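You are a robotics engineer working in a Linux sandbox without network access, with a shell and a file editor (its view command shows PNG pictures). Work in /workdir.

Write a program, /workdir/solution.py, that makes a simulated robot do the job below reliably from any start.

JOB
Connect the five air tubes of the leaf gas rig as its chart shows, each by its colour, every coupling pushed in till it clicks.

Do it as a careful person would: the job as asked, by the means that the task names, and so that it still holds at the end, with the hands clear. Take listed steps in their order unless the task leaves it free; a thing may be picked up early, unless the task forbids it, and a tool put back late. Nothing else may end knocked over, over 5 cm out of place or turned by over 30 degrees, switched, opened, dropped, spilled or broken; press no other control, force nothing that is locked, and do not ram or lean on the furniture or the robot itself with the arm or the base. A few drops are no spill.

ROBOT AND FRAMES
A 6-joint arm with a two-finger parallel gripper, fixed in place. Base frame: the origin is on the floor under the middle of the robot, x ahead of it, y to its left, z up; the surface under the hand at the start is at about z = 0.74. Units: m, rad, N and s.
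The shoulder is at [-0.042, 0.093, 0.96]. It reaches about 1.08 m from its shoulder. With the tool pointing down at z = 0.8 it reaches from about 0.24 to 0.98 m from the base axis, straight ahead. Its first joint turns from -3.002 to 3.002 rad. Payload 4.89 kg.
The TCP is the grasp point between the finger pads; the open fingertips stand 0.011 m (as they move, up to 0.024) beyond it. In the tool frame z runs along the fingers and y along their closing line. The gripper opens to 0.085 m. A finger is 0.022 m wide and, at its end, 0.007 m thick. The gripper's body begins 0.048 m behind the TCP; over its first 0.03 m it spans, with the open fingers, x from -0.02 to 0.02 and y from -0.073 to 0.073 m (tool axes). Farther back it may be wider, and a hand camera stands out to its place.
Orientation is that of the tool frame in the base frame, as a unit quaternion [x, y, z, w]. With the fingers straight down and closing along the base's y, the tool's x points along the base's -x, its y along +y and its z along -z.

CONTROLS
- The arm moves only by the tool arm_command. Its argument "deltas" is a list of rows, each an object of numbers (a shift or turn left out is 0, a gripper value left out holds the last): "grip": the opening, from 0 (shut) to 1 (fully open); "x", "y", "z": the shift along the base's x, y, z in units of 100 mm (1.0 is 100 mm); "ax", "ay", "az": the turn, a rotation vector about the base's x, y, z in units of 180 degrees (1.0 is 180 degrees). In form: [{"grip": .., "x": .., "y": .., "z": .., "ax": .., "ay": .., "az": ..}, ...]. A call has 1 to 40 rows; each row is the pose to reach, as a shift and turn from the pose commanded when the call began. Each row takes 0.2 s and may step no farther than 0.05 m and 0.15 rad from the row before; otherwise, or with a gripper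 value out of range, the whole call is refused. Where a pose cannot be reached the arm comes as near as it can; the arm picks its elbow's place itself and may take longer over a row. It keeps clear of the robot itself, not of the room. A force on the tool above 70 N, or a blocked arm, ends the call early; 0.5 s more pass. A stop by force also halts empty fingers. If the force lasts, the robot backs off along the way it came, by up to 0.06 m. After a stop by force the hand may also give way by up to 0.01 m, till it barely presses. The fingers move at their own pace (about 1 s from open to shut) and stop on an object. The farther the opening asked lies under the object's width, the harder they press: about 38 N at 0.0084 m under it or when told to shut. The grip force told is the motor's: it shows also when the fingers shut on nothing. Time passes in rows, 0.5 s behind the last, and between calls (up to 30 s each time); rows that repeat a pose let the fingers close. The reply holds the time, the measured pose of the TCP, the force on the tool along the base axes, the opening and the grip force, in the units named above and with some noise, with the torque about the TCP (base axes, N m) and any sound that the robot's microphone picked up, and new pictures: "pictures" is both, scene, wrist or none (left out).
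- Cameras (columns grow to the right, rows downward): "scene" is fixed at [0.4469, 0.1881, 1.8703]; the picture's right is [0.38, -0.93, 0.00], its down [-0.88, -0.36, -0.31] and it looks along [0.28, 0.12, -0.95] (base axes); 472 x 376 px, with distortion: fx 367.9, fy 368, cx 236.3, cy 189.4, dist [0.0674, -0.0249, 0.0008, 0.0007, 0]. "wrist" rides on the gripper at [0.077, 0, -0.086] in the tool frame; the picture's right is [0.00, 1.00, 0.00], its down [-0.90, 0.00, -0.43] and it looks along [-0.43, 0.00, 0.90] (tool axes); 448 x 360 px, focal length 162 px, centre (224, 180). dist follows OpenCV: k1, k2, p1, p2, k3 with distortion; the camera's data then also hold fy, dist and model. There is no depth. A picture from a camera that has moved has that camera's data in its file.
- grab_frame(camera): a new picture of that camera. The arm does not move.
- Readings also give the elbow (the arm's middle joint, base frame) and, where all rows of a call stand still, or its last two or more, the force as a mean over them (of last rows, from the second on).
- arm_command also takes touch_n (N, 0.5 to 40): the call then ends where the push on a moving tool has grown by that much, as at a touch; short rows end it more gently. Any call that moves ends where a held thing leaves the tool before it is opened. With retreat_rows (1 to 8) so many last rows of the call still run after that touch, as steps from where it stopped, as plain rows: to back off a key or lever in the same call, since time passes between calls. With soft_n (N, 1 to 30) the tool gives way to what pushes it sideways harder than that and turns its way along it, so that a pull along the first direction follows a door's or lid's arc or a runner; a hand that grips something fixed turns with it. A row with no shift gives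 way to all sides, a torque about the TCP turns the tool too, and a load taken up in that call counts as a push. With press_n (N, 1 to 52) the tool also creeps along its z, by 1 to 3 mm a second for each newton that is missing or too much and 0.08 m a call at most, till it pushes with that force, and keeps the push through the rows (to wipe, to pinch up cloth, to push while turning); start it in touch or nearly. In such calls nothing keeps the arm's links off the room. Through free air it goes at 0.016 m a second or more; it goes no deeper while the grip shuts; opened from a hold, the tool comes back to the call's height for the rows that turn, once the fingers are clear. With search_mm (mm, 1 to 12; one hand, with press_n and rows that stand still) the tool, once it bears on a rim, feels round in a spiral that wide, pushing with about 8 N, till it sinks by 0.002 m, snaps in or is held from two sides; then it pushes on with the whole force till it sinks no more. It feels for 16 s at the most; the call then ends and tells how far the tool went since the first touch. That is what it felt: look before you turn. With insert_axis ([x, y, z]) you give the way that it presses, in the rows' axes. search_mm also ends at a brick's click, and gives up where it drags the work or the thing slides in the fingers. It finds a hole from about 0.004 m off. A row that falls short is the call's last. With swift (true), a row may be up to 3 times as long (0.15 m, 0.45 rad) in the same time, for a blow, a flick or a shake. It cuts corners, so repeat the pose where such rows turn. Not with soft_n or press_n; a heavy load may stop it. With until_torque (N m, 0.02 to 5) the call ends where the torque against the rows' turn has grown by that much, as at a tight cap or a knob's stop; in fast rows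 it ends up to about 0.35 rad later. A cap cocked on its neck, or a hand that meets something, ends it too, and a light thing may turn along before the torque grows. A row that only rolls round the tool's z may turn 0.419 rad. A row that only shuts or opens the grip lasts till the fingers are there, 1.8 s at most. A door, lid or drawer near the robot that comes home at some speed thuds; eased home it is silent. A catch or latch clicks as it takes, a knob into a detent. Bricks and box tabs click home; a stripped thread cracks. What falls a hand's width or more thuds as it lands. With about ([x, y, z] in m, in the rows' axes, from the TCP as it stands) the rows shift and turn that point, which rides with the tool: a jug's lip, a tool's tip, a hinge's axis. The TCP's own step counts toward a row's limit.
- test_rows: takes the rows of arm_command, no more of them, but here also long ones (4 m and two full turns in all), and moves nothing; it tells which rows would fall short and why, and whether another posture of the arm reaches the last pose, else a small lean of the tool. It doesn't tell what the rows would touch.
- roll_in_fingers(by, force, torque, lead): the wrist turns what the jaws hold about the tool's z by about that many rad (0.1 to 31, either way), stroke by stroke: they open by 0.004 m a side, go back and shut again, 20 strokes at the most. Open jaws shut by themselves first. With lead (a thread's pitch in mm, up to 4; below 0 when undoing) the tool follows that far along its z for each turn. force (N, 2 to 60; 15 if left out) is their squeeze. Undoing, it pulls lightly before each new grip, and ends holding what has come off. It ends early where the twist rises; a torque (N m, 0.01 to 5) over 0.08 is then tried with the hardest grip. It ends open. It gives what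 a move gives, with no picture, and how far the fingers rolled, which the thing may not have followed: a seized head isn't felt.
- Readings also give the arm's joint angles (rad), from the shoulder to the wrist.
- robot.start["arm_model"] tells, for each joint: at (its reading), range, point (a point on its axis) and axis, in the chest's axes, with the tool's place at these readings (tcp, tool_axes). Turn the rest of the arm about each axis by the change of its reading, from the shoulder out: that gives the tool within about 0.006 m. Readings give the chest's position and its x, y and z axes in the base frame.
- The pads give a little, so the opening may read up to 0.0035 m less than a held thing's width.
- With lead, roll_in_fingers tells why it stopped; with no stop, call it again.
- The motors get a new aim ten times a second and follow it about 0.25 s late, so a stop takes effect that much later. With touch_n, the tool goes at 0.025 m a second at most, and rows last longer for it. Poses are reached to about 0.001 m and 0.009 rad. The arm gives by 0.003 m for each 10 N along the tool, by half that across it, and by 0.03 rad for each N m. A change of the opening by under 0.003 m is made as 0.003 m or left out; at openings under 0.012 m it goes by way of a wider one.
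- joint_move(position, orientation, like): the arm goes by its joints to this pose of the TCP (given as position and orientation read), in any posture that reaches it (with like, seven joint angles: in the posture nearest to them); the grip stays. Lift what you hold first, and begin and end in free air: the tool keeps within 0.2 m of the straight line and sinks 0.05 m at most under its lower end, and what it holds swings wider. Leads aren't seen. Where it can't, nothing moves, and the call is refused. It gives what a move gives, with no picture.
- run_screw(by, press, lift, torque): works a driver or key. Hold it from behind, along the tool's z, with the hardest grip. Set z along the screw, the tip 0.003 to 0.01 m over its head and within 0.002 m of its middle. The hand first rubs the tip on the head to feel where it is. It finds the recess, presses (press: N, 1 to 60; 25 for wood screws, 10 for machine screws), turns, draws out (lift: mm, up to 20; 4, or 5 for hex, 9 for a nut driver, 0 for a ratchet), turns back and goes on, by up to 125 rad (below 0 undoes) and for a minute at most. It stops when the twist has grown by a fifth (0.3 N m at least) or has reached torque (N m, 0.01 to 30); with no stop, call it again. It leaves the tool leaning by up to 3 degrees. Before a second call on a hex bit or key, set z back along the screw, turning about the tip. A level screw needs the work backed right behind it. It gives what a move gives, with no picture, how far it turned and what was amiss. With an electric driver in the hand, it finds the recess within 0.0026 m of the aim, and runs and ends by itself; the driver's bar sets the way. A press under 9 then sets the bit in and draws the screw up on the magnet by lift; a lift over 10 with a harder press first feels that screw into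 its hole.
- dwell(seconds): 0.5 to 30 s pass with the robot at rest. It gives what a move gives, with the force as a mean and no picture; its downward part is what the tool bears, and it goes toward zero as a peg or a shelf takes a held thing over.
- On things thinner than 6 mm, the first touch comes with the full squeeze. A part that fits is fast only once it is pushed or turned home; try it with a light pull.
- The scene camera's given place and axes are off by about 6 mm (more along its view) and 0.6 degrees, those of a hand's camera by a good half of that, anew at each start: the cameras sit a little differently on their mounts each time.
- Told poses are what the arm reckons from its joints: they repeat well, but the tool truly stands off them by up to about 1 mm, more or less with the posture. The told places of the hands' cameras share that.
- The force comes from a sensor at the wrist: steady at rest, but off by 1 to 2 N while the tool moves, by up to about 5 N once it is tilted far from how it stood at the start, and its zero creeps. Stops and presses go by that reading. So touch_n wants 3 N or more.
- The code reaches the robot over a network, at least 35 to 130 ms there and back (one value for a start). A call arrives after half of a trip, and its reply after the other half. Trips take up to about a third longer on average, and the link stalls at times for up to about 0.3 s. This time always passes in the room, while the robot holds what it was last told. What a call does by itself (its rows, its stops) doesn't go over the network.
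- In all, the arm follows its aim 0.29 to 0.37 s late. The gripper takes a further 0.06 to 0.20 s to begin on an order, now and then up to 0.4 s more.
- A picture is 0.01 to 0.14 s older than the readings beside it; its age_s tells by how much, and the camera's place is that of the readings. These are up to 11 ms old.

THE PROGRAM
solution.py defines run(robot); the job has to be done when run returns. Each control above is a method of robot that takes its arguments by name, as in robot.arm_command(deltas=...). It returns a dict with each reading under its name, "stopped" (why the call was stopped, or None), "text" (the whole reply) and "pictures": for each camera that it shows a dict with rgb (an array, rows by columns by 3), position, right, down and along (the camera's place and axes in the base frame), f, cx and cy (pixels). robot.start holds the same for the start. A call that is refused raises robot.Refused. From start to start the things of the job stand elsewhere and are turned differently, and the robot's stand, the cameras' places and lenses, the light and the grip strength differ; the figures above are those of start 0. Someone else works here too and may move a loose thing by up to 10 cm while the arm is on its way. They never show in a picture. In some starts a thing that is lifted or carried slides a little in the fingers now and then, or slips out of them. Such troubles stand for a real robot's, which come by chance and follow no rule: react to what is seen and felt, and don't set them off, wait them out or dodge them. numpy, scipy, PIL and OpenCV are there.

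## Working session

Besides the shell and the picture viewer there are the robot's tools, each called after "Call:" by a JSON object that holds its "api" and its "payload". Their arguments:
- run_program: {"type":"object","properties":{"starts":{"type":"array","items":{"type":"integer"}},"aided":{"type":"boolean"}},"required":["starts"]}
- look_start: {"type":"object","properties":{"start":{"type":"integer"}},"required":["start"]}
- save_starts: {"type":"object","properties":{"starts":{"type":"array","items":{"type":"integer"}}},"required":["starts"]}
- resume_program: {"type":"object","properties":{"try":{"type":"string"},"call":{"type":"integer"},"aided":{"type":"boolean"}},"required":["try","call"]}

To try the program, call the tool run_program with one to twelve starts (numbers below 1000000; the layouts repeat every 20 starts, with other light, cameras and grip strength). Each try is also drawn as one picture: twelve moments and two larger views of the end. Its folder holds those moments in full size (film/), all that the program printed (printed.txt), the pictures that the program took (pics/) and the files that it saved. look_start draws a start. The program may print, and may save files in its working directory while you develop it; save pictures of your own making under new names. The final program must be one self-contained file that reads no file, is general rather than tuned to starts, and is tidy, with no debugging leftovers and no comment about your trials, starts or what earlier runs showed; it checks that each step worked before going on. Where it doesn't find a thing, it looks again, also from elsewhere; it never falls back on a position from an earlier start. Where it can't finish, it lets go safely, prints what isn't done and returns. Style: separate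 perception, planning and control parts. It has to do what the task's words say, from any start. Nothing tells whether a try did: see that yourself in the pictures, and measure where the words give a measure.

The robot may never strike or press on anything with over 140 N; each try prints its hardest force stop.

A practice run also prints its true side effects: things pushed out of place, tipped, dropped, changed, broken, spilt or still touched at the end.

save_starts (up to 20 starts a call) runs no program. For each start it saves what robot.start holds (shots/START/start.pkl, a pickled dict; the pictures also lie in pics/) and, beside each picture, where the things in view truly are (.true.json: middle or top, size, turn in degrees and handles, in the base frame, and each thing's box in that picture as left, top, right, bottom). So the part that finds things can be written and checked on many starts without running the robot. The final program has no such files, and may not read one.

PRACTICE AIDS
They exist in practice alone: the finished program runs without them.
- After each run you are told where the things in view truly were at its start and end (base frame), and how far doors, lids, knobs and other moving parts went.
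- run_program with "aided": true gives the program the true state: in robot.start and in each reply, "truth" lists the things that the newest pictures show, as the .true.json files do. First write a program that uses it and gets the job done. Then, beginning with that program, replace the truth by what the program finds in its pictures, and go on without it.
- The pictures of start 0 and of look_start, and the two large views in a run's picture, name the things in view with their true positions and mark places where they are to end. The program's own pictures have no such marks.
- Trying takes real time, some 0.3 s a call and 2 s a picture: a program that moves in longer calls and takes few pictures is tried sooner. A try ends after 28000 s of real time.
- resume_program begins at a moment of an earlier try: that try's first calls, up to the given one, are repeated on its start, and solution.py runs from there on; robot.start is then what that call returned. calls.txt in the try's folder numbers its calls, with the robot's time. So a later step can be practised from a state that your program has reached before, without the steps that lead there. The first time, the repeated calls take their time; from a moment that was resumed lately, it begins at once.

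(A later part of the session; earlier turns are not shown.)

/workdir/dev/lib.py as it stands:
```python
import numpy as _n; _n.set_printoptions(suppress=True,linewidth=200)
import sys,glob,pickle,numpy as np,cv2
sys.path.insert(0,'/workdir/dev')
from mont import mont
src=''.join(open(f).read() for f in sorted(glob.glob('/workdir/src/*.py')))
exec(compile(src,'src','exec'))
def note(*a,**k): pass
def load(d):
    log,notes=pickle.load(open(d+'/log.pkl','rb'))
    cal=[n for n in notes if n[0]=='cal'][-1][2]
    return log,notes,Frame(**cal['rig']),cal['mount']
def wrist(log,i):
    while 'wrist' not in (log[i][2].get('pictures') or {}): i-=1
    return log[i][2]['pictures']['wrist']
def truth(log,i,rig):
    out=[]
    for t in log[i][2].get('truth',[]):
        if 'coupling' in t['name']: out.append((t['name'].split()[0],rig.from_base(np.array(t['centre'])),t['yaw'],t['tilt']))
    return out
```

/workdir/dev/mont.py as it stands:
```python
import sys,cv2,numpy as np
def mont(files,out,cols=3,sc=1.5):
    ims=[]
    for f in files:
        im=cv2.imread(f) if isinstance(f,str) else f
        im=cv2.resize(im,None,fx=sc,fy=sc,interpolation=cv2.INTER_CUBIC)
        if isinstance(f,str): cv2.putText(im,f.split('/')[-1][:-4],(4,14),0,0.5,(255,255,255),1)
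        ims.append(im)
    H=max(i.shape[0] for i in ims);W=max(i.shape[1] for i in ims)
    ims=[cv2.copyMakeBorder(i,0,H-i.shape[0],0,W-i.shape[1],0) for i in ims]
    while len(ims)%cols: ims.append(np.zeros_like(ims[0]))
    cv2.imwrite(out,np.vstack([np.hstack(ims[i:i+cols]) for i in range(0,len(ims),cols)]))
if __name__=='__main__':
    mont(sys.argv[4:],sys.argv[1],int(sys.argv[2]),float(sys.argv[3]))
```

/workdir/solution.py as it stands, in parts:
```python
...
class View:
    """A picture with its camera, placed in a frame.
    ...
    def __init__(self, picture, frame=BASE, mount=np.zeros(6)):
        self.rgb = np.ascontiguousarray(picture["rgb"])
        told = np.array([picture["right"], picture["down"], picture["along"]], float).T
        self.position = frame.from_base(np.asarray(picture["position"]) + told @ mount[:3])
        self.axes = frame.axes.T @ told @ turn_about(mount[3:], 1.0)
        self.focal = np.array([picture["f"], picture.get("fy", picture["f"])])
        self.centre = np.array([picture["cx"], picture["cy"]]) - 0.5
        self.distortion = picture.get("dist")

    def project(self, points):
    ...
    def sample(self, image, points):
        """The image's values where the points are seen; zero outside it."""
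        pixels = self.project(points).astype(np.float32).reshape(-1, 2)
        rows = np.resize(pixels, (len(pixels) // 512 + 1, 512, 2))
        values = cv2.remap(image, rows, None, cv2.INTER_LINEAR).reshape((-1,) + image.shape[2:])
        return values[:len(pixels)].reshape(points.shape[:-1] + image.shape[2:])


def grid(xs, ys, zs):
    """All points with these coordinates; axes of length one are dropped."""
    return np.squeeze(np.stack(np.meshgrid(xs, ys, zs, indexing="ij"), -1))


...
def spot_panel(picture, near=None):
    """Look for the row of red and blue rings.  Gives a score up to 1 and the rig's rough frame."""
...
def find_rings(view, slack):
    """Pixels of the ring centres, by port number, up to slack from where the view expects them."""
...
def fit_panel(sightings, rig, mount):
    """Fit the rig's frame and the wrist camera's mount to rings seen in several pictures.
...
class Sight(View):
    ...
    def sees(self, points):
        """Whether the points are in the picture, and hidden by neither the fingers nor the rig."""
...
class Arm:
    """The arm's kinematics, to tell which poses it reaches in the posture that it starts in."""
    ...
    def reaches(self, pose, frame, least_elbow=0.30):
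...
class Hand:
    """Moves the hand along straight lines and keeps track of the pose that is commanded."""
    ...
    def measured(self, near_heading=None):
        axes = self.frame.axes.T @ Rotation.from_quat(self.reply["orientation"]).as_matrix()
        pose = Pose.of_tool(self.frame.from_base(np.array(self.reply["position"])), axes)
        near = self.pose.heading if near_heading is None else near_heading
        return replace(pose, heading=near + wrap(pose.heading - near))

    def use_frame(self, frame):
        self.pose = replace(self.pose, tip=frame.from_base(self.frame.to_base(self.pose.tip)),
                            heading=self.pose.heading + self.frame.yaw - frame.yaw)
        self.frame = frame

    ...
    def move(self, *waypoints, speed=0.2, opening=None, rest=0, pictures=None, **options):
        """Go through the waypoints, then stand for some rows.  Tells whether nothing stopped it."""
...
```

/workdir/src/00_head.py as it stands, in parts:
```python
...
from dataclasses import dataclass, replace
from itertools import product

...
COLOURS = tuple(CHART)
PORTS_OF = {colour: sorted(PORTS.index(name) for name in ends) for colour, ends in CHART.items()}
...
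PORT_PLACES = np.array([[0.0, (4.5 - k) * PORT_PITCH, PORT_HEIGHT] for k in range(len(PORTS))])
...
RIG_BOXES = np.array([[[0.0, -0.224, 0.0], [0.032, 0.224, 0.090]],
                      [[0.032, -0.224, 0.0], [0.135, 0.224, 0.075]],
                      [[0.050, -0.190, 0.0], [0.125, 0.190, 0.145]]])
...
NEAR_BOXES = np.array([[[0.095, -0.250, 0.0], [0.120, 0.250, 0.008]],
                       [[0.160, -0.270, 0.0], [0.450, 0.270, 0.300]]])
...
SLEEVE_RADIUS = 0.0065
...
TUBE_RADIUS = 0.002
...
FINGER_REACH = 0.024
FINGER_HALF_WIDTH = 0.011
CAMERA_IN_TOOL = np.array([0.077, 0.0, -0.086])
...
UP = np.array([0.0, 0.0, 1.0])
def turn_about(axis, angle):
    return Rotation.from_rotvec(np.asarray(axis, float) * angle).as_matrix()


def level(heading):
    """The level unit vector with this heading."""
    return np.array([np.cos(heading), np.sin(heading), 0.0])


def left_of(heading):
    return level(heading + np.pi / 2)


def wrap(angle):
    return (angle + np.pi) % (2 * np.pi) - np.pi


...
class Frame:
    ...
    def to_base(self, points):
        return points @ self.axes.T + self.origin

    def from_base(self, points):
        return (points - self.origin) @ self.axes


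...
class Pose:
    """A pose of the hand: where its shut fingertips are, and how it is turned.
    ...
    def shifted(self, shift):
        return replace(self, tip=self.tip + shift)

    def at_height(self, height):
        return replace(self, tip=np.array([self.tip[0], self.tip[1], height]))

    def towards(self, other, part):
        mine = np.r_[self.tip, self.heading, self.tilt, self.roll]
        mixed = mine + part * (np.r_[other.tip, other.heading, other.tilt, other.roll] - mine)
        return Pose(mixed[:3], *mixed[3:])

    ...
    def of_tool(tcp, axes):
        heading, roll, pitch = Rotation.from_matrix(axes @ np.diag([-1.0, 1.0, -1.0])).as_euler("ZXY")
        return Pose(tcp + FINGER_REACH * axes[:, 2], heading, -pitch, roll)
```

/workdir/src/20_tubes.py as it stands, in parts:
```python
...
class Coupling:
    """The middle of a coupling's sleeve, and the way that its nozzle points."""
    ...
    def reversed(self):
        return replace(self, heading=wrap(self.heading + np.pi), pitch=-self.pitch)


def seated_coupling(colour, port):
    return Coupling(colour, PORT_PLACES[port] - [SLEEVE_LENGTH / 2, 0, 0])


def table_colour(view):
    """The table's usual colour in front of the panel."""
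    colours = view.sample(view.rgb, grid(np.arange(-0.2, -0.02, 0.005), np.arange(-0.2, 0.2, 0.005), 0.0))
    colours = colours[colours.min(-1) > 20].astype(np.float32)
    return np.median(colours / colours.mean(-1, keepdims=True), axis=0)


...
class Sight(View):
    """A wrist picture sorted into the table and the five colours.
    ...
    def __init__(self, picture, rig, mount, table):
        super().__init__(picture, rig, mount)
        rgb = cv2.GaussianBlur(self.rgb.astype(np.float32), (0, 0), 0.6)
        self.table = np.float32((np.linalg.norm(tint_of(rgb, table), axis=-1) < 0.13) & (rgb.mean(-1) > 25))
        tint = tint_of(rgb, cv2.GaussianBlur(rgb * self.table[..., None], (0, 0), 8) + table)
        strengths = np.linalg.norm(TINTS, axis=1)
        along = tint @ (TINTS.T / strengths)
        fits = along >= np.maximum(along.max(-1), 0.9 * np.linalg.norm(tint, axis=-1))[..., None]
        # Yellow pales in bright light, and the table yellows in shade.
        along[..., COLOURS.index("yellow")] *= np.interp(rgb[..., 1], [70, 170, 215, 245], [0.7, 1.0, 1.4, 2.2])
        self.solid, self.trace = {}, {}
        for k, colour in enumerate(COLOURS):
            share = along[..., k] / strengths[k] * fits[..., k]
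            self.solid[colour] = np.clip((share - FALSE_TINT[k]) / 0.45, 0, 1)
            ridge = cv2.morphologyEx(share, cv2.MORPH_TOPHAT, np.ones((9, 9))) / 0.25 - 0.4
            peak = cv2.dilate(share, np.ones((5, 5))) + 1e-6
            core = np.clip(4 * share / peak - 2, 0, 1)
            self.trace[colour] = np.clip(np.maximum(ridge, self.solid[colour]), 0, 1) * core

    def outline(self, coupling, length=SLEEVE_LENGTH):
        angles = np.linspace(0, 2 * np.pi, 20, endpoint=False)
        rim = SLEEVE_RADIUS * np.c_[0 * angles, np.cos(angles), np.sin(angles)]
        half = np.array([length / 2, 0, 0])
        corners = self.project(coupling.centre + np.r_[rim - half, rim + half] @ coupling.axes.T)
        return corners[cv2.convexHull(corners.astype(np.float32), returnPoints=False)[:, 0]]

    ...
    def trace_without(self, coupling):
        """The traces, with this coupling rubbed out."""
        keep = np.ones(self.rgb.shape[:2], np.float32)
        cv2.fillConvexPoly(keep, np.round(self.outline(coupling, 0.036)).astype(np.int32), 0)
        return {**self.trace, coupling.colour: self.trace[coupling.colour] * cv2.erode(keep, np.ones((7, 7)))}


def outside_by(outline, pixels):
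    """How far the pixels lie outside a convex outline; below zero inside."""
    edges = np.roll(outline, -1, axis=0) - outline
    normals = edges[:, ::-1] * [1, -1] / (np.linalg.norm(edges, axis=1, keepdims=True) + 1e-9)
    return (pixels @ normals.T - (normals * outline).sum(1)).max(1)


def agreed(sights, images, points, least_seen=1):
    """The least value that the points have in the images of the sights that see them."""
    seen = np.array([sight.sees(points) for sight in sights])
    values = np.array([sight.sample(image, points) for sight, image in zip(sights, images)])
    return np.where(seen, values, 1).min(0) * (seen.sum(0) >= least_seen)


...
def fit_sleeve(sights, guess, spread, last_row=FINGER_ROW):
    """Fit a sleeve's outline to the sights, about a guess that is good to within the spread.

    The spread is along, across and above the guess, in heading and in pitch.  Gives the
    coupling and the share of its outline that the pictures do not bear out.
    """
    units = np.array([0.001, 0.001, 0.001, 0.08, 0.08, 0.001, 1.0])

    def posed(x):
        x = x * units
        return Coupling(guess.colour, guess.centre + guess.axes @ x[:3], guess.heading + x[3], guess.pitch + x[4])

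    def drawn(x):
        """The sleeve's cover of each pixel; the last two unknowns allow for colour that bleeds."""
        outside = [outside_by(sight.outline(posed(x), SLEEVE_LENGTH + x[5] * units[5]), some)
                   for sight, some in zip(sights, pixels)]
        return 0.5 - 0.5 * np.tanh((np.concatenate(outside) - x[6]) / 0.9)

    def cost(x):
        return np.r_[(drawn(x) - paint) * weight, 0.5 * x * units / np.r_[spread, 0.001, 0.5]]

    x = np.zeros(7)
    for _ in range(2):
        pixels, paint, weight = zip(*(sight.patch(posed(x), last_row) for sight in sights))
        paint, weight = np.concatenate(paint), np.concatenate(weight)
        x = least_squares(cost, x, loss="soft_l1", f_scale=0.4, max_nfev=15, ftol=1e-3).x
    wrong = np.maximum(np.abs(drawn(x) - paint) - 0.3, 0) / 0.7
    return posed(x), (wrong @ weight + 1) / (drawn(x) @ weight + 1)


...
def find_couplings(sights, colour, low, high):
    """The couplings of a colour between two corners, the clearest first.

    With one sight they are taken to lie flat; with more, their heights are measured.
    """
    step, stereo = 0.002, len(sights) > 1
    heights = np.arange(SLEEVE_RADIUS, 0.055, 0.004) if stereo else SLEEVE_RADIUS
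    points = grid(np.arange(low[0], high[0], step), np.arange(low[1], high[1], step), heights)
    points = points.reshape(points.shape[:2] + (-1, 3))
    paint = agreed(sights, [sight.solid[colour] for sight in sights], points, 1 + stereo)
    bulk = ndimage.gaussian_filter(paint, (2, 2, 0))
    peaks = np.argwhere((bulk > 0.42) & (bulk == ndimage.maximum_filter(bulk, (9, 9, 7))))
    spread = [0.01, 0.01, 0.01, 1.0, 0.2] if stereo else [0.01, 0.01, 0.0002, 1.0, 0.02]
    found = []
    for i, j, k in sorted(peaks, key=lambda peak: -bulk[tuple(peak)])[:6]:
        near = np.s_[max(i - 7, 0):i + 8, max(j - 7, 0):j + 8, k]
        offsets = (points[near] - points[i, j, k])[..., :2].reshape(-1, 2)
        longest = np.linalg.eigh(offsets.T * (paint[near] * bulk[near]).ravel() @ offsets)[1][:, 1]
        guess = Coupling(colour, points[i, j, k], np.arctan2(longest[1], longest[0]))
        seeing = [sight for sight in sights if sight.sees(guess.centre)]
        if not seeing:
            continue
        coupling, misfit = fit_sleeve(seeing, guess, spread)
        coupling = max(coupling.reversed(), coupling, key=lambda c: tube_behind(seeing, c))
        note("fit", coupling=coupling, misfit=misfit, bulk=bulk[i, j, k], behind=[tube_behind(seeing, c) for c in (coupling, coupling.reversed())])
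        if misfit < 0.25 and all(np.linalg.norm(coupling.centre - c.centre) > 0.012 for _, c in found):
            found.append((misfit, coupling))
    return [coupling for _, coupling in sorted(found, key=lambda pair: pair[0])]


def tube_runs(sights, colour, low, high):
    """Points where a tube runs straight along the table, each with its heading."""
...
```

View /workdir/v/b.png

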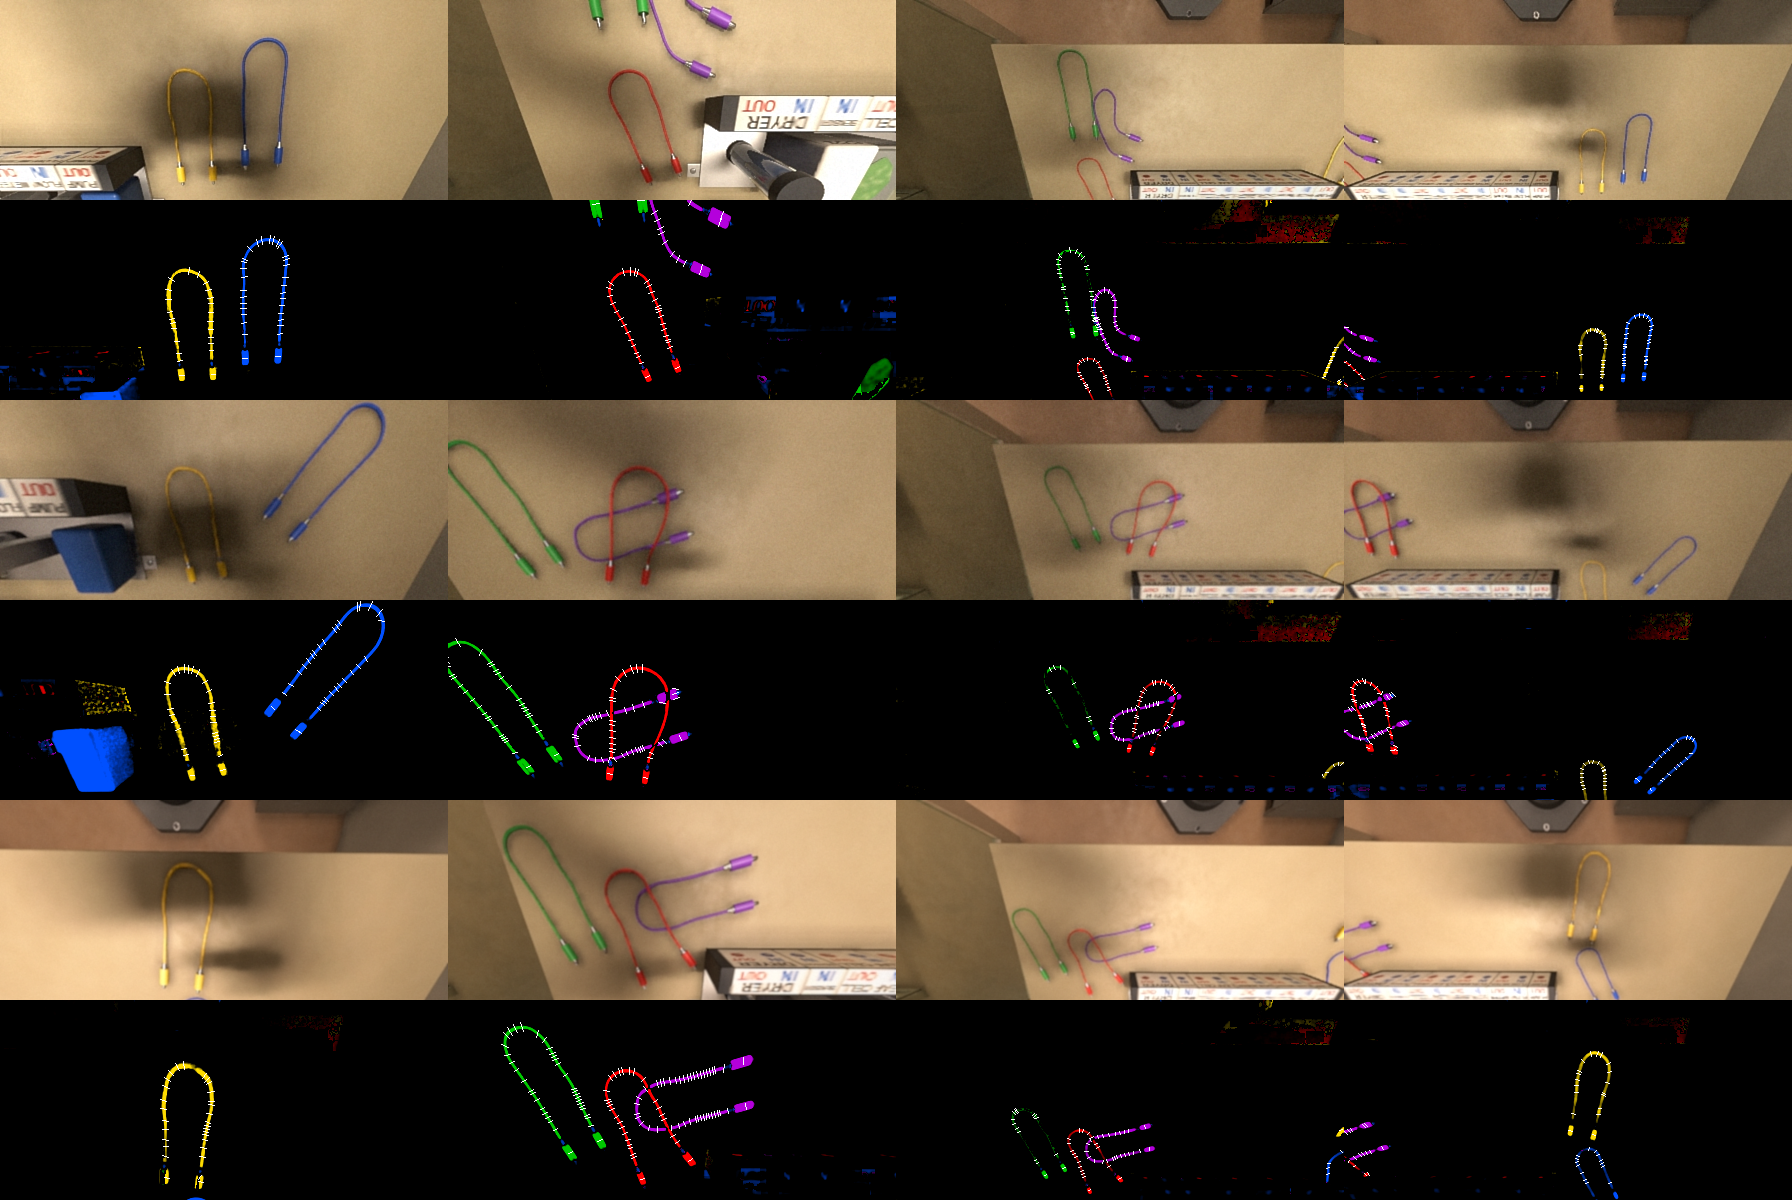

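```bash
cd /workdir && python3 - <<'EOF'
p='src/20_tubes.py'; s=open(p).read()
s=s.replace('''        self.table = np.float32(''','''        red, green, blue = np.moveaxis(rgb, -1, 0)
        red[...] = np.where(red > 248, np.maximum(red, 1.75 * green - 0.75 * blue), red)  # red is burnt out first
        self.table = np.float32(''')
s=s.replace("np.interp(rgb[..., 1], [70, 170, 215, 245], [0.7, 1.0, 1.4, 2.2])","np.interp(green, [70, 170, 215, 245], [0.7, 1.0, 1.35, 2.0])")
s=s.replace('''    wrong = np.maximum(np.abs(drawn(x) - paint) - 0.3, 0) / 0.7
''','''    x[5:] = np.clip(x[5:], [-2, -0.3], [2, 1.5])
    wrong = np.maximum(np.abs(drawn(x) - paint) - 0.3, 0) / 0.7
''').replace("bulk > 0.42","bulk > 0.5")
open(p,'w').write(s)
EOF
python3 dev/t3.py | head -12
cat > src/40_plan.py <<'EOF'
def hand_points(opening):
    """Points on the hand's outside, from its fingertips along the tool's axes."""
    half = opening / 2
    # Each part's half thickness, the reach of its sides, and its span behind the fingertips.
    parts = [(FINGER_HALF_WIDTH, half + 0.008, 0.0, 0.02), (FINGER_HALF_WIDTH, half + 0.013, 0.02, 0.038),
             (0.014, half + 0.034, 0.038, 0.06), (0.02, 0.068, 0.06, 0.105), (0.04, 0.06, 0.105, 0.2)]
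    boxes = [[[-x, -y, -far], [x, y, -near]] for x, y, near, far in parts]
    boxes.append(CAMERA_IN_TOOL - [0, 0, FINGER_REACH] + np.array([[-0.04, -0.03, -0.03], [0.02, 0.03, 0.005]]))
    return np.concatenate([grid(*(np.linspace(a, b, n) for a, b, n in zip(*box, (3, 7, 4)))).reshape(-1, 3)
                           for box in boxes])


@dataclass(frozen=True)
class Grasp:
    """Where to shut the fingers, and on what: a coupling, or with none the tube itself."""
    pose: Pose
    opening: float
    cost: float
    coupling: Coupling = None

    @property
    def can_plug(self):
        """Whether the hand stays clear of the panel when it pushes this coupling in."""
        return (self.coupling is not None and abs(wrap(self.pose.heading - self.coupling.heading)) < 0.1
                and self.pose.tilt - self.coupling.pitch > np.radians(11))

    def pose_for(self, place):
        """The hand's pose that brings the held coupling to another place."""
        offset = (self.pose.tip - self.coupling.centre) @ self.coupling.axes
        return Pose(place.centre + place.axes @ offset, place.heading,
                    self.pose.tilt - self.coupling.pitch + place.pitch)

    def coupling_at(self, pose):
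        """Where the held coupling is when the hand has this pose."""
        offset = (self.coupling.centre - self.pose.tip) @ self.pose.axes
        return Coupling(self.coupling.colour, pose.tip + pose.axes @ offset, pose.heading,
                        self.coupling.pitch + pose.tilt - self.pose.tilt)


class Planner:
    """Chooses views, grasps and ways for one arm at one rig.  Seated maps ports to colours."""

    def __init__(self, arm, rig, start_picture, seated):
        self.arm, self.rig, self.start_picture, self.seated = arm, rig, start_picture, seated

    def clearance(self, pose, opening):
        """How far the hand is from the rig and from the couplings in it."""
        points = pose.tip + hand_points(opening) @ pose.axes.T
        plugs = [PORT_PLACES[port] + [[-0.036, -0.007, -0.007], [0, 0.007, 0.007]] for port in self.seated]
        boxes = np.array([*RIG_BOXES, *NEAR_BOXES, *plugs])[:, None]
        return np.maximum(boxes[..., 0, :] - points, points - boxes[..., 1, :]).max(-1).min()

    def allows(self, pose, opening, margin):
        return self.clearance(pose, opening) > margin and self.arm.reaches(pose, self.rig)

    def unwound(self, pose):
        return self.arm.unwound(pose, self.rig)

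    def within_reach(self, pose):
        """The pose, drawn towards the robot as far as the arm needs."""
        inward = (self.rig.from_base(self.arm.points[0]) - pose.tip) * [1, 1, 0]
        for distance in np.arange(0, 0.3, 0.02):
            nearer = pose.shifted(distance * inward / np.linalg.norm(inward))
            if self.arm.reaches(nearer, self.rig):
                return nearer
        return pose

    def way(self, start, end, opening, least_height=0.06):
        """Waypoints from one pose to another that pass over the tubes and clear of the rig."""
        for height in np.arange(least_height, 0.36, 0.03):
            over = [self.within_reach(pose.at_height(max(height, pose.tip[2]))) for pose in (start, end)]
            if all(self.clearance(over[0].towards(over[1], part), opening) > 0.008
                   for part in np.linspace(0.04, 0.96, 24)):
                break
        return [pose for pose, at in zip(over, (start, end)) if pose.tip[2] > at.tip[2] + 0.002] + [end]

    def view_from(self, pose):
        """The wrist camera as it would stand with the hand in this pose."""
        turn = self.rig.axes @ pose.axes @ self.arm.tool_axes.T
        axes = {name: turn @ self.start_picture[name] for name in ("right", "down", "along")}
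        return View({**self.start_picture, **axes, "position": self.rig.to_base(pose.camera)}, self.rig)

    def view(self, target, offset, opening, present, height=0.15):
        """A pose that shows the target, with the camera as near as may be to an offset from it."""
        inward = (self.rig.from_base(self.arm.points[0]) - target) * [1, 1, 0]
        options = []
        for rise, retreat, heading, tilt in product((0, 0.03, 0.06, 0.1, 0.15), (0, 0.04, 0.09, 0.16),
                                                    np.radians([0, -30, 30, -60, 60, -90, 90]),
                                                    np.radians([0, 15, 30])):
            camera = target + offset + (height + rise) * UP + retreat * inward / np.linalg.norm(inward)
            cost = rise + retreat + 0.02 * abs(heading - present.heading)
            options.append((cost, camera, Pose(np.zeros(3), heading, tilt)))
        for _, camera, turned in sorted(options, key=lambda option: option[0]):
            pose = turned.shifted(camera - turned.camera)
            if pose.tip[2] > 0.055 and self.view_from(pose).sees(target, 25) and self.allows(pose, opening, 0.012):
                return pose
        return None

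    def coupling_grasps(self, coupling):
        """The ways to take a coupling that the arm and the rig allow."""
        if coupling.centre[2] < SLEEVE_RADIUS + 0.002 and abs(coupling.pitch) < np.radians(8):
            coupling = Coupling(coupling.colour, np.r_[coupling.centre[:2], SLEEVE_RADIUS], coupling.heading)
        holds = [(coupling, tilt, cost) for tilt, cost in ((16, 0), (24, 0.3), (12, 0.3), (32, 1.0), (0, 4))]
        holds += [(coupling.reversed(), tilt, 4) for tilt in (0, 24)]
        for facing, lean, cost in holds:
            lean = np.radians(lean)
            tilt = lean + facing.pitch
            tip = facing.centre + facing.axes @ [-0.003, 0, FINGER_HALF_WIDTH * np.sin(lean) - 0.0055]
            tip[2] = max(tip[2], FINGER_HALF_WIDTH * abs(np.sin(tilt)) + 0.001)
            pose = self.unwound(Pose(tip, facing.heading, tilt))
            if tilt < np.radians(35) and self.arm.reaches(pose, self.rig):
                for opening, extra in ((0.030, 0), (0.022, 0.4)):
                    if self.clearance(pose, opening) > 0.003:
                        yield Grasp(pose, opening, cost + extra, coupling)

    def best_grasp(self, sights, coupling):
        """The way to take a coupling that has the least tube in the fingers' way, or None."""
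        traces = [sight.trace_without(coupling) for sight in sights]
        grasps = []
        for grasp in self.coupling_grasps(coupling):
            points = finger_path(grasp)
            offsets = (points - coupling.centre) @ coupling.axes
            points = points[(np.hypot(offsets[:, 1], offsets[:, 2]) > SLEEVE_RADIUS + 0.001)]
            grasps.append(replace(grasp, cost=grasp.cost + clutter(sights, traces, points)))
        return min(grasps, key=lambda grasp: grasp.cost, default=None)

    def pinches(self, sights, colour, near, couplings):
        """Ways to take the tube itself near a point, the best first."""
        traces = [sight.trace for sight in sights]
        options = []
        for point, heading in tube_runs(sights, colour, near - 0.17, near + 0.17):
            if all(np.linalg.norm(point - coupling.centre) > 0.032 for coupling in couplings):
                grasp = Grasp(Pose(np.r_[point[:2], 0.0005], heading), 0.022, 0.0)
                points = finger_path(grasp)
                points = points[np.abs((points - point) @ left_of(heading)) > 0.006]
                options.append((clutter(sights, traces, points) + 20 * np.linalg.norm(point - near), grasp))
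        for cost, grasp in sorted(options, key=lambda option: option[0]):
            for tilt, half_turn in product(np.radians([0, 20]), (0, np.pi)):
                heading = wrap(2 * grasp.pose.heading) / 2 + half_turn
                pose = self.unwound(Pose(grasp.pose.tip + FINGER_HALF_WIDTH * np.sin(tilt) * UP, heading, tilt))
                if self.allows(pose, grasp.opening, 0.005):
                    yield Grasp(pose, grasp.opening, cost)
                    break

    def drag(self, sights, grasp, coupling, anchor):
        """Where to move a grasp so that its coupling lies free, or None.

        The anchor is the port that holds the tube's other end, if any does.
        """
        options = []
        for distance, way, turn in product((0.04, 0.07, 0.11, 0.16), np.radians(np.arange(0, 360, 30)),
                                           (0, np.clip(-wrap(coupling.heading), -0.8, 0.8))):
            end = replace(grasp.pose.shifted(distance * level(way)), heading=grasp.pose.heading + turn)
            centre = end.tip + turn_about(UP, turn) @ (coupling.centre - grasp.pose.tip)
            moved = Coupling(coupling.colour, np.r_[centre[:2], SLEEVE_RADIUS], coupling.heading + turn)
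            around = moved.centre + grid(*[np.linspace(-0.03, 0.03, 13)] * 2, -0.003).reshape(-1, 3)
            table = np.max([sight.sample(sight.table, around) * sight.sees(around) for sight in sights], axis=0)
            own = np.max([sight.sample(sight.trace[coupling.colour], around) for sight in sights], axis=0)
            cost = 8 * distance + 0.5 * abs(turn) + 12 * np.mean(1 - np.maximum(table, own))
            if grasp.coupling is None:  # a tube is better pulled than pushed
                cost += 25 * max((end.tip - grasp.pose.tip) @ (coupling.centre - grasp.pose.tip), 0) / 0.1
            if anchor is not None:
                cost += 40 * max(np.linalg.norm(moved.centre - PORT_PLACES[anchor]) - 0.16, 0)
            options.append((cost, end, moved))
        for _, end, moved in sorted(options, key=lambda option: option[0]):
            hold = self.unwound(Pose(moved.centre, moved.heading, np.radians(16)))
            slid = [grasp.pose.towards(end, part).shifted(0.01 * UP) for part in np.linspace(0.2, 1, 5)]
            if (self.clearance(hold, 0.03) > 0.02 and self.arm.reaches(hold, self.rig, least_elbow=0.6)
                    and all(self.allows(pose, grasp.opening, 0.003) for pose in slid)):
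                return end
        return None

    def laying(self, coupling, other, loose):
        """For a tube's first end: the cost, the port, and how far aside to let the tube down.

        The tube springs back to a U, so its other end comes to lie on the side where it lay
        before, unless it is let down on the opposite side and so trails under the held end.
        """
        side = 1 if other is None else np.sign((other.centre - coupling.centre) @ left_of(coupling.heading))
        options = []
        for port, (aside, lands, cost) in product(PORTS_OF[coupling.colour], (
                (0.0, (-0.03, 0.052), 0.0), (0.03, (-0.04, 0.08), 0.0), (0.06, (-0.045, 0.105), 0.1),
                (0.09, (-0.06, 0.135), 0.2), (0.12, (-0.08, 0.16), 0.4), (-0.09, (-0.10, -0.10), 1.0))):
            place = PORT_PLACES[port] * [1, 1, 0] + [lands[0], side * lands[1], 0]
            twisted = (port == PORTS_OF[coupling.colour][0]) == (side > 0)
            gaps = [abs(place[1] - PORT_PLACES[taken][1]) for taken in [port, *self.seated]]
            gaps += [np.linalg.norm(place - thing.centre) - 0.02 for thing in loose]
            crowding = 8 * np.exp(-(np.maximum(gaps, 0) / 0.032) ** 2).sum()
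            options.append((cost + 1.5 * twisted + crowding, port, side * aside))
        return min(options)


def finger_path(grasp):
    """Points in the room that the fingers sweep as they come down and shut."""
    reach = grasp.opening / 2 + 0.008
    points = grid(np.arange(-0.012, 0.013, 0.002), np.arange(-reach, reach + 0.001, 0.002), np.arange(0, 0.05, 0.002))
    points = points.reshape(-1, 3) + [0, 0, 0.002 - FINGER_HALF_WIDTH * abs(np.sin(grasp.pose.tilt))]
    return grasp.pose.tip + points @ turn_about(UP, grasp.pose.heading).T


def clutter(sights, traces, points):
    """About how many centimetres of tube lie among points that are 2 mm apart."""
    found = [agreed(sights, [trace[colour] for trace in traces], points, min(2, len(sights))) for colour in COLOURS]
    return np.clip(2 * np.max(found, axis=0) - 0.6, 0, 1).sum() / 25


EOF
cat > src/60_job.py <<'EOF'
OPEN = 0.03
CARRY_HEIGHT = 0.33


class Job:
    """Runs the job, and checks each step before it goes on."""

    def __init__(self, robot):
        self.robot = robot
        self.arm = Arm(robot.start)
        self.hand = Hand(robot, self.arm)
        self.seated = {}
        self.loose = {}
        self.mount = np.zeros(6)
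        self.rig = self.table = self.plan = None

    # ---- looking ----

    def find_rig(self):
        """Find the panel, and calibrate the wrist camera on its rings."""
        _, rig = spot_panel(self.robot.start["pictures"]["scene"])
        self.hand.use_frame(rig)
        self.hand.move(Pose(np.array([-0.15, 0, 0.20]), 0, np.radians(30)), rest=2, pictures="wrist", opening=OPEN)
        first = self.hand.picture()
        _, rig = spot_panel(first, rig)
        sightings = [(first, find_rings(View(first, rig), 0.03))]
        rig, self.mount, misfit = fit_panel(sightings, rig, self.mount)
        for *tip, heading, tilt in ((-0.09, 0.10, 0.08, -35, 35), (-0.06, 0.10, 0.07, 0, 18),
                                    (-0.07, 0.0, 0.12, 40, 0), (-0.07, 0.0, 0.12, -40, 0),
                                    (-0.06, -0.10, 0.07, 0, 18), (-0.09, -0.10, 0.08, 35, 35)):
            self.hand.use_frame(rig)
            self.hand.move(Pose(np.array(tip), *np.radians([heading, tilt])), rest=2, pictures="wrist")
            picture = self.hand.picture()
            rings = find_rings(View(picture, rig, self.mount), 0.008)
            if rings:
                sightings.append((picture, rings))
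                rig, self.mount, misfit = fit_panel(sightings, rig, self.mount)
        self.rig = rig
        self.hand.use_frame(rig)
        self.table = table_colour(View(first, rig, self.mount))
        self.plan = Planner(self.arm, rig, self.robot.start["pictures"]["wrist"], self.seated)
        note("cal", rig=rig, mount=self.mount, table=self.table)
        return misfit < 0.5

    def travel(self, pose, **options):
        return self.hand.move(*self.plan.way(self.hand.pose, pose, OPEN), **options)

    def sight(self):
        return Sight(self.hand.picture(), self.rig, self.mount, self.table)

    def look(self, pose):
        self.travel(pose, rest=2, pictures="wrist", opening=OPEN)
        return self.sight()

    def look_down(self, x, y, height=0.28):
        return self.look(self.plan.within_reach(Pose(np.array([x, y, height]))))

    def is_loose(self, sight, coupling):
        """Whether a coupling lies on the table, and is not one of those in the panel."""
        around = coupling.centre + grid(*[np.linspace(-0.03, 0.03, 7)] * 2, 0.0)
        pixel = sight.project(coupling.centre)
        seats = [seated_coupling(colour, port) for port, colour in self.seated.items() if colour == coupling.colour]
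        return (sight.sample(sight.table, around).mean() > 0.2
                and all(outside_by(sight.outline(seat), pixel[None])[0] > 1 for seat in seats))

    def spot(self, sight, colour):
        """The loose couplings of a colour that a picture from above shows."""
        found = find_couplings([sight], colour, sight.position - 0.4, sight.position + 0.4)
        return [coupling for coupling in found if self.is_loose(sight, coupling)]

    def survey(self):
        """Note where all the loose couplings lie."""
        self.loose = {colour: [] for colour in COLOURS}
        for y in (-0.3, 0.0, 0.3):
            sight = self.look_down(0.0, y, 0.30)
            for colour in COLOURS:
                self.loose[colour] += [c for c in self.spot(sight, colour) if abs(c.centre[1] - y) < 0.16 or c.centre[1] * y > y * y > 0]
        note("survey", loose=self.loose)

    def search(self, colour):
        """Look for the loose couplings of a colour, first where they were last."""
        wanted = 2 - len(self.ports_taken(colour))
        places = []
        if self.loose[colour]:
            x, y, _ = np.mean([c.centre for c in self.loose[colour]], axis=0)
            places.append((x + 0.06, y, 0.2 if wanted == 2 else 0.14))
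        if wanted == 1:
            y = PORT_PLACES[self.ports_taken(colour)[0]][1]
            places += [(-0.03, y + aside, 0.16) for aside in (0.1, -0.1)] + [(-0.1, y, 0.25)]
        else:
            places += [(x, y, 0.3) for x in (0.0, 0.12) for y in (-0.35, 0.0, 0.35, 0.6)]
        for x, y, height in places:
            sight = self.look_down(min(x, 0.12), y, height if x < 0.02 else max(height, 0.17))
            found = self.spot(sight, colour)
            if found:
                self.loose[colour] = found[:wanted + 1]
                return sight
        return None

    def measure(self, rough):
        """Look closely at a coupling from three sides.  Gives it as it is measured, or None, and the sights."""
        sights = []
        across, along = left_of(wrap(2 * rough.heading) / 2), level(wrap(2 * rough.heading) / 2)
        for offset in (0.05 * across - 0.06 * along, 0.0 * along, -0.05 * across - 0.06 * along):
            pose = self.plan.view(rough.centre, offset, OPEN, self.hand.pose)
            if pose is not None:
                sights.append(self.look(pose))
        found = []
        if len(sights) > 1:
            found = find_couplings(sights, rough.colour, rough.centre - 0.045, rough.centre + 0.045)
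        found = [c for c in found if self.is_loose(sights[0], c)]
        coupling = min(found, key=lambda c: np.linalg.norm(c.centre - rough.centre), default=None)
        note("measure", rough=rough, coupling=coupling, n=len(sights))
        return coupling, sights

    def ports_taken(self, colour):
        return [port for port in PORTS_OF[colour] if port in self.seated]

    # ---- handling ----

    def take(self, grasp):
        """Go down round a coupling or a tube and shut the fingers.  Tells whether it is held."""
        hand, pose = self.hand, grasp.pose
        self.travel(pose.shifted(0.045 * UP), opening=grasp.opening)
        hand.move(pose.shifted(0.012 * UP), speed=0.08)
        hand.move(pose, speed=0.025, touch_n=4, rest=1)
        short = hand.pose.tip[2] - pose.tip[2]
        held = False
        if short < 0.0025:
            hand.move(opening=0, rest=1)
            held = self.holds(grasp)
        note("take", grasp=grasp, short=short, width=hand.opening, held=held)
        if not held:
            self.let_go(grasp.opening)
        return held

    def holds(self, grasp):
        width = 2 * (TUBE_RADIUS if grasp.coupling is None else SLEEVE_RADIUS)
        return abs(self.hand.opening - width + 0.0003) < (0.003 if grasp.coupling is None else 0.0012)

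    def let_go(self, opening=OPEN):
        """Open the fingers, and draw them up and back."""
        hand = self.hand
        hand.move(opening=opening, rest=1)
        hand.move(self.plan.within_reach(hand.pose.shifted(-0.055 * hand.pose.axes[:, 2])), speed=0.1)

    def make_way(self, grasp, coupling):
        """Move a coupling that cannot be taken where it lies.  Tells whether it was moved."""
        colour = coupling.colour
        x, y, _ = coupling.centre
        sight = self.look_down(min(x, 0.05), y, 0.22)
        anchor = (self.ports_taken(colour) or [None])[0]
        grasps = [grasp] if grasp is not None else self.plan.pinches([sight], colour, coupling.centre, self.loose[colour])
        for grasp in islice(grasps, 5):
            end = self.plan.drag([sight], grasp, coupling, anchor)
            note("drag", grasp=grasp, end=end)
            if end is not None:
                if not self.take(grasp):
                    return False
                self.hand.move(grasp.pose.shifted(0.015 * UP), end.shifted(0.015 * UP), end.shifted(0.002 * UP), speed=0.1)
                self.let_go(grasp.opening)
                self.loose[colour] = [replace(c, centre=c.centre + end.tip - grasp.pose.tip) for c in self.loose[colour]]
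                return True
        return False

    def carry(self, grasp, port, aside):
        """Bring the held coupling before its port.  With aside, the whole tube is lifted and let down there."""
        hand = self.hand
        seat = seated_coupling(grasp.coupling.colour, port)
        before = grasp.pose_for(seat).shifted([-0.02, 0, 0])
        near = before.shifted([-0.02, 0, 0.025])
        hand.move(hand.pose.shifted(0.03 * UP), speed=0.08, rest=2, pictures="wrist")
        note("held", grasp=grasp)
        if aside is None:
            hand.move(*self.plan.way(hand.pose, near, 0.013, 0.07), speed=0.12, rest=2, pictures="wrist")
        else:
            over = replace(before, tip=np.array([-0.06, before.tip[1] + aside, CARRY_HEIGHT]))
            way = [hand.pose.at_height(0.12), hand.pose.at_height(CARRY_HEIGHT), over, over.at_height(0.27)]
            hand.move(*map(self.plan.within_reach, way), speed=0.15)
            if self.holds(grasp):
                hand.move(near, speed=0.12, rest=2, pictures="wrist")
            self.loose[seat.colour] = [replace(seat, centre=seat.centre + [-0.04, 1.5 * aside, 0])]
        note("held", grasp=grasp)
        return self.holds(grasp) and hand.move(before, speed=0.06)

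    def push_in(self, grasp, port):
        """Push the held coupling into the port.  Tells whether it clicked."""
        hand = self.hand
        home = grasp.pose_for(seated_coupling(grasp.coupling.colour, port))
        hand.move(home.shifted([0.007, 0, 0]), speed=0.02, touch_n=28, rest=2)
        note("push", port=port, depth=hand.measured().tip[0] - home.tip[0], force=hand.force)
        if hand.reply.get("heard") != "snap":
            hand.move(home.shifted([-0.013, 0, 0]), speed=0.03)
            hand.move(rest=3, press_n=28, search_mm=7, insert_axis=self.rig.axes[:, 0].tolist())
            hand.pose = hand.measured()
            note("search", port=port, depth=hand.measured().tip[0] - home.tip[0], force=hand.force)
        return hand.reply.get("heard") == "snap"

    def put_down(self, grasp):
        """Lay what is held on the table in front of the panel."""
        hand = self.hand
        if hand.opening > 0.001:
            hand.move(hand.pose.shifted([min(-0.07 - hand.pose.tip[0], 0), 0, 0]), speed=0.06)
            hand.move(hand.pose.at_height(0.03), speed=0.1)
            hand.move(hand.pose.at_height(0.007), speed=0.025, touch_n=4)
        self.let_go()

    # ---- the job ----

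    def plug_one(self, colour):
        """One attempt to bring an end of this tube into a port."""
        if self.search(colour) is None:
            return
        free = [port for port in PORTS_OF[colour] if port not in self.seated]
        others = [c for name, some in self.loose.items() if name != colour for c in some]
        choices = []
        for rough in self.loose[colour]:
            cost, port, aside = 0.0, free[0], None
            if len(free) == 2:
                other = next((c for c in self.loose[colour] if c is not rough), None)
                cost, port, aside = self.plan.laying(rough, other, others)
            cost += min([grasp.cost for grasp in self.plan.coupling_grasps(rough)], default=10)
            choices.append((cost, rough, port, aside))
        stuck = []
        for cost, rough, port, aside in sorted(choices, key=lambda choice: choice[0]):
            if not any(self.plan.coupling_grasps(rough)):
                stuck.append((10, None, rough))
                continue
            coupling, sights = self.measure(rough)
            if coupling is None:
                continue
            grasp = self.plan.best_grasp(sights, coupling)
            note("grasp", grasp=grasp, port=port, aside=aside, cost=cost)
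            if grasp is None or not grasp.can_plug or grasp.cost > 2:
                stuck.append((10 if grasp is None else grasp.cost, grasp, coupling))
                continue
            if self.take(grasp):
                if self.carry(grasp, port, aside) and self.push_in(grasp, port):
                    self.seated[port] = colour
                    self.let_go()
                    if len(free) == 1:
                        self.loose[colour] = []
                else:
                    self.put_down(grasp)
            return
        for cost, grasp, coupling in sorted(stuck, key=lambda option: option[0]):
            if self.make_way(grasp if cost < 6 else None, coupling):
                return

    def next_colour(self, tries):
        """The next tube from the right, or before it a loose tube that lies where it is to go."""
        left = [colour for colour in sorted(COLOURS, key=lambda colour: -PORTS_OF[colour][1])
                if len(self.ports_taken(colour)) < 2 and tries[colour] < 8]
        for colour in left:
            if self.ports_taken(colour):
                return colour
        if left:
            high, low = PORT_PLACES[PORTS_OF[left[0]], 1]
            for colour in left[1:]:
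                if any(low - 0.05 < c.centre[1] < high + 0.03 and c.centre[0] < 0 for c in self.loose[colour]):
                    return colour
        return left[0] if left else None

    def run(self):
        self.find_rig()
        self.survey()
        tries = dict.fromkeys(COLOURS, 0)
        while (colour := self.next_colour(tries)) is not None:
            tries[colour] += 1
            note("try", colour=colour)
            self.plug_one(colour)
        self.look_down(-0.08, 0.0, 0.2)
        note("end", seated=dict(self.seated), tries=tries)


def run(robot):
    Job(robot).run()
EOF
sed -i 's/^from itertools import product/from itertools import islice, product/' src/00_head.py
cat > dev/rec.py <<'EOF'


# ---- development recorder ----
import pickle as _pk
class _Rec:
    def __init__(s, robot):
        s._r=robot; s.start=robot.start; s.Refused=robot.Refused; s.log=[('start',{},robot.start)]
    def __getattr__(s, name):
        fn=getattr(s._r,name)
        def call(**kw):
            rep=fn(**kw)
            s.log.append((name,{a:b for a,b in kw.items() if a!='deltas'},rep))
            return rep
        return call
_NOTES=[]
_REC=[None]
def note(tag,**kw):
    _NOTES.append((tag,len(_REC[0].log)-1,_plain(kw)))
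    if tag=='end': print('seated',len(kw['seated']),'tries',list(kw['tries'].values()))
_run=run
def run(robot):
    r=_Rec(robot); _REC[0]=r
    try: _run(r)
    finally:
        _pk.dump((r.log,_NOTES),open('log.pkl','wb'))
def _plain(x):
    if isinstance(x,(list,tuple)): return [_plain(a) for a in x]
    if isinstance(x,dict): return {k:_plain(v) for k,v in x.items()}
    if hasattr(x,'__dataclass_fields__'): return {k:_plain(getattr(x,k)) for k in x.__dataclass_fields__}
    return x
EOF
cat > dev/story.py <<'EOF'
from lib import *
def C(d): return None if d is None else Coupling(**d)
def fc(d): return 'None' if d is None else f"{np.round(d['centre'],3)} h{np.degrees(wrap(d['heading'])):.0f} p{np.degrees(d['pitch']):.0f}"
def near_truth(log,i,rig,c):
    T=[t for t in truth(log,i,rig) if t[0]==c['colour']]
    if not T: return ''
    t=min(T,key=lambda t:np.linalg.norm(t[1]-c['centre']))
    return f" err{np.round((c['centre']-t[1])*1000,1)} dh{np.degrees(wrap(c['heading']+rig.yaw-np.radians(t[2]+90))):.0f} tp{90-t[3]:.0f}"
def story(d,lo=0,hi=10**6,brief=False):
    log,notes,rig,mount=load(d); ev=[]
    for tag,i,k in notes:
        s=None
        if tag=='try': s='== '+k['colour']
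        elif tag=='survey': s='survey '+str({c:len(v) for c,v in k['loose'].items()})
        elif tag=='measure': s=f"measure n{k['n']} "+(fc(k['coupling'])+near_truth(log,i,rig,k['coupling']) if k['coupling'] else 'NONE '+fc(k['rough']))
        elif tag=='grasp': g=k['grasp']; s='grasp '+('None' if g is None else f"tilt{np.degrees(g['pose']['tilt']):.0f} o{g['opening']} cost{g['cost']:.1f}")+f" port{k['port']} aside{k['aside']} c{k['cost']:.1f}"
        elif tag=='take': s=f"take short{k['short']*1000:.1f} w{k['width']*1000:.1f} {k['held']}"
        elif tag=='drag': g=k['grasp']; s=f"drag {'pinch' if g['coupling'] is None else 'coupling'} {g['pose']['tip'].round(3)} h{np.degrees(g['pose']['heading']):.0f} c{g['cost']:.1f} -> "+('None' if k['end'] is None else f"{k['end']['tip'].round(3)} h{np.degrees(k['end']['heading']):.0f}")
        elif tag in('push','search'): s=f"{tag} p{k['port']} d{k['depth']*1000:.1f} f{k['force'].round(0)} {log[i][2].get('heard')}"
        elif tag=='held':
            r=log[i][2]; g=k['grasp']; G=Grasp(Pose(**g['pose']),0,0,C(g['coupling']))
            p=Pose.of_tool(rig.from_base(np.array(r['position'])),rig.axes.T@Rotation.from_quat(r['orientation']).as_matrix()); c=G.coupling_at(p)
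            s=f"held w{r['grip_width']*1000:.1f}"+near_truth(log,i,rig,c.__dict__)+''.join(f' {a}={np.round(b,4)}' for a,b in k.items() if a!='grasp')
        elif tag not in('fit','cal'): s=tag+' '+str(k)[:200]
        if s: ev.append((i,s))
    for i,(n,kw,r) in enumerate(log):
        if r.get('stopped') and not ({'touch_n','search_mm'}&set(kw)): ev.append((i-.1,'!! stopped: '+r['stopped'][:120]))
        if r.get('heard') and r['heard']!='snap': ev.append((i-.1,'!! heard '+r['heard']))
    line=''
    for i,s in sorted(ev,key=lambda e:e[0]):
        if lo<=i<=hi:
            if s.startswith('=='): print(line); line=f'[{i}] {s}'
            else: line+=f' |{round(i)} {s}'
    print(line)
if __name__=='__main__':
    story(glob.glob('runs/'+sys.argv[1])[0],*map(int,sys.argv[2:]))
EOF
cat src/*.py dev/rec.py > solution.py; python3 -c "import solution"
```

```text
14 sv purple MISSED [-0.17 -0.14  0.01] [(0.07, 0.93), (0.27, 0.88), (0.27, 0.6)]
top 61 
 [[ -1.38  -1.51  -2.15  -3.61 -17.56   0.01   0.56   0.  ]
 [  0.01  -0.32   0.1   -0.63  -3.11   0.01   0.81   0.  ]
 [  0.69   0.13   1.06   0.42  -1.03   0.02   0.88   0.  ]
 [  1.21   0.59   2.59   1.49   1.74   0.03   0.95   0.  ]
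 [  2.76   1.41   4.85   6.59  13.58   0.07   1.     0.17]]
sv 81 
 [[-2.23 -5.71 -0.95 -2.91 -0.13  0.01  0.06  0.  ]
 [-0.33 -0.64 -0.24 -0.93 -0.01  0.02  0.65  0.  ]
 [ 0.35  0.15 -0.01 -0.01  0.04  0.03  0.88  0.  ]
 [ 1.18  0.79  0.32  1.21  0.07  0.04  0.98  0.  ]
```

Call:
{"api": "run_program", "payload": {"starts": [9,13], "aided": true}}

```text
start 9: the program ran to its end; ended at 420 s after 159 calls; force stops 0; side effects: none; picture: runs/008_start9/film.png
truly, at the start (base frame, m): red tube middle [0.772, 0.142, 0.743]; red coupling middle [0.841, 0.206, 0.746], turned -30.0 degrees; yellow tube middle [0.299, 0.654, 0.743]; yellow coupling middle [0.357, 0.733, 0.746], turned -65.0 degrees; yellow coupling middle [0.38, 0.685, 0.746], turned -65.0 degrees; green tube middle [0.778, 0.013, 0.743]; green coupling middle [0.808, 0.103, 0.746], turned -35.0 degrees; green coupling middle [0.852, 0.072, 0.746], turned -35.0 degrees; blue tube middle [0.193, 0.541, 0.743]; blue coupling middle [0.192, 0.636, 0.746], turned -16.0 degrees; blue coupling middle [0.244, 0.621, 0.746], turned -16.0 degrees; purple tube middle [0.58, 0.221, 0.743]; purple coupling middle [0.485, 0.215, 0.746], turned 77.0 degrees; purple coupling middle [0.497, 0.267, 0.746], turned 77.0 degrees
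truly, at the end (base frame, m): red tube middle [0.387, 0.422, 0.765]; red coupling middle [0.402, 0.528, 0.78], turned -45.0 degrees; red coupling middle [0.491, 0.439, 0.78], turned -45.0 degrees; yellow tube middle [0.425, 0.387, 0.763]; yellow coupling middle [0.432, 0.498, 0.78], turned -45.0 degrees; yellow coupling middle [0.521, 0.409, 0.78], turned -45.0 degrees; green tube middle [0.446, 0.364, 0.761]; green coupling middle [0.462, 0.469, 0.78], turned -45.0 degrees; green coupling middle [0.551, 0.38, 0.78], turned -45.0 degrees; blue tube middle [0.547, 0.258, 0.762]; blue coupling middle [0.58, 0.35, 0.78], turned -45.0 degrees; blue coupling middle [0.64, 0.29, 0.78], turned -45.0 degrees; purple tube middle [0.578, 0.229, 0.761]; purple coupling middle [0.61, 0.32, 0.78], turned -45.0 degrees; purple coupling middle [0.669, 0.261, 0.78], turned -45.0 degrees; tube chart middle [0.799, 0.556, 0.873], turned -42.0 degrees
truly, parts that move: glass office door turns from 0 (shut) to 100 (open) degrees: 92 at the start, 92 to 92 on the way, 92 at the end
seated 10 tries [2, 2, 2, 2, 2]

start 13: the program ran to its end; ended at 613 s after 236 calls; force stops 0; side effects: none; picture: runs/008_start13/film.png
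truly, at the start (base frame, m): red tube middle [0.851, 0.2, 0.743]; red coupling middle [0.868, 0.292, 0.746], turned -25.0 degrees; red coupling middle [0.917, 0.269, 0.746], turned -24.0 degrees; yellow tube middle [0.304, 0.553, 0.743]; yellow coupling middle [0.368, 0.623, 0.746], turned -59.0 degrees; yellow coupling middle [0.396, 0.576, 0.746], turned -59.0 degrees; green tube middle [0.831, 0.055, 0.743]; green coupling middle [0.861, 0.146, 0.746], turned -35.0 degrees; green coupling middle [0.906, 0.115, 0.746], turned -35.0 degrees; blue tube middle [0.182, 0.684, 0.743]; blue coupling middle [0.257, 0.743, 0.746], turned -68.0 degrees; blue coupling middle [0.277, 0.692, 0.746], turned -68.0 degrees; purple tube middle [0.722, 0.236, 0.743]; purple coupling middle [0.627, 0.237, 0.746], turned 73.0 degrees; purple coupling middle [0.643, 0.288, 0.746], turned 73.0 degrees
truly, at the end (base frame, m): red tube middle [0.423, 0.466, 0.769]; red coupling middle [0.527, 0.474, 0.78], turned -45.0 degrees; red coupling middle [0.437, 0.563, 0.779], turned 43.0 degrees; yellow tube middle [0.452, 0.429, 0.762]; yellow coupling middle [0.467, 0.534, 0.78], turned -45.0 degrees; yellow coupling middle [0.556, 0.445, 0.78], turned -45.0 degrees; green tube middle [0.481, 0.4, 0.76]; green coupling middle [0.497, 0.504, 0.78], turned -45.0 degrees; green coupling middle [0.586, 0.415, 0.78], turned -45.0 degrees; blue tube middle [0.583, 0.294, 0.762]; blue coupling middle [0.616, 0.385, 0.78], turned -45.0 degrees; blue coupling middle [0.675, 0.326, 0.78], turned -45.0 degrees; purple tube middle [0.613, 0.265, 0.76]; purple coupling middle [0.645, 0.355, 0.78], turned -45.0 degrees; purple coupling middle [0.705, 0.296, 0.78], turned -46.0 degrees; tube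 chart middle [0.847, 0.556, 0.873], turned -49.0 degrees
truly, parts that move: glass office door turns from 0 (shut) to 100 (open) degrees: 92 at the start, 92 to 92 on the way, 92 at the end
seated 10 tries [4, 3, 3, 2, 2]
```

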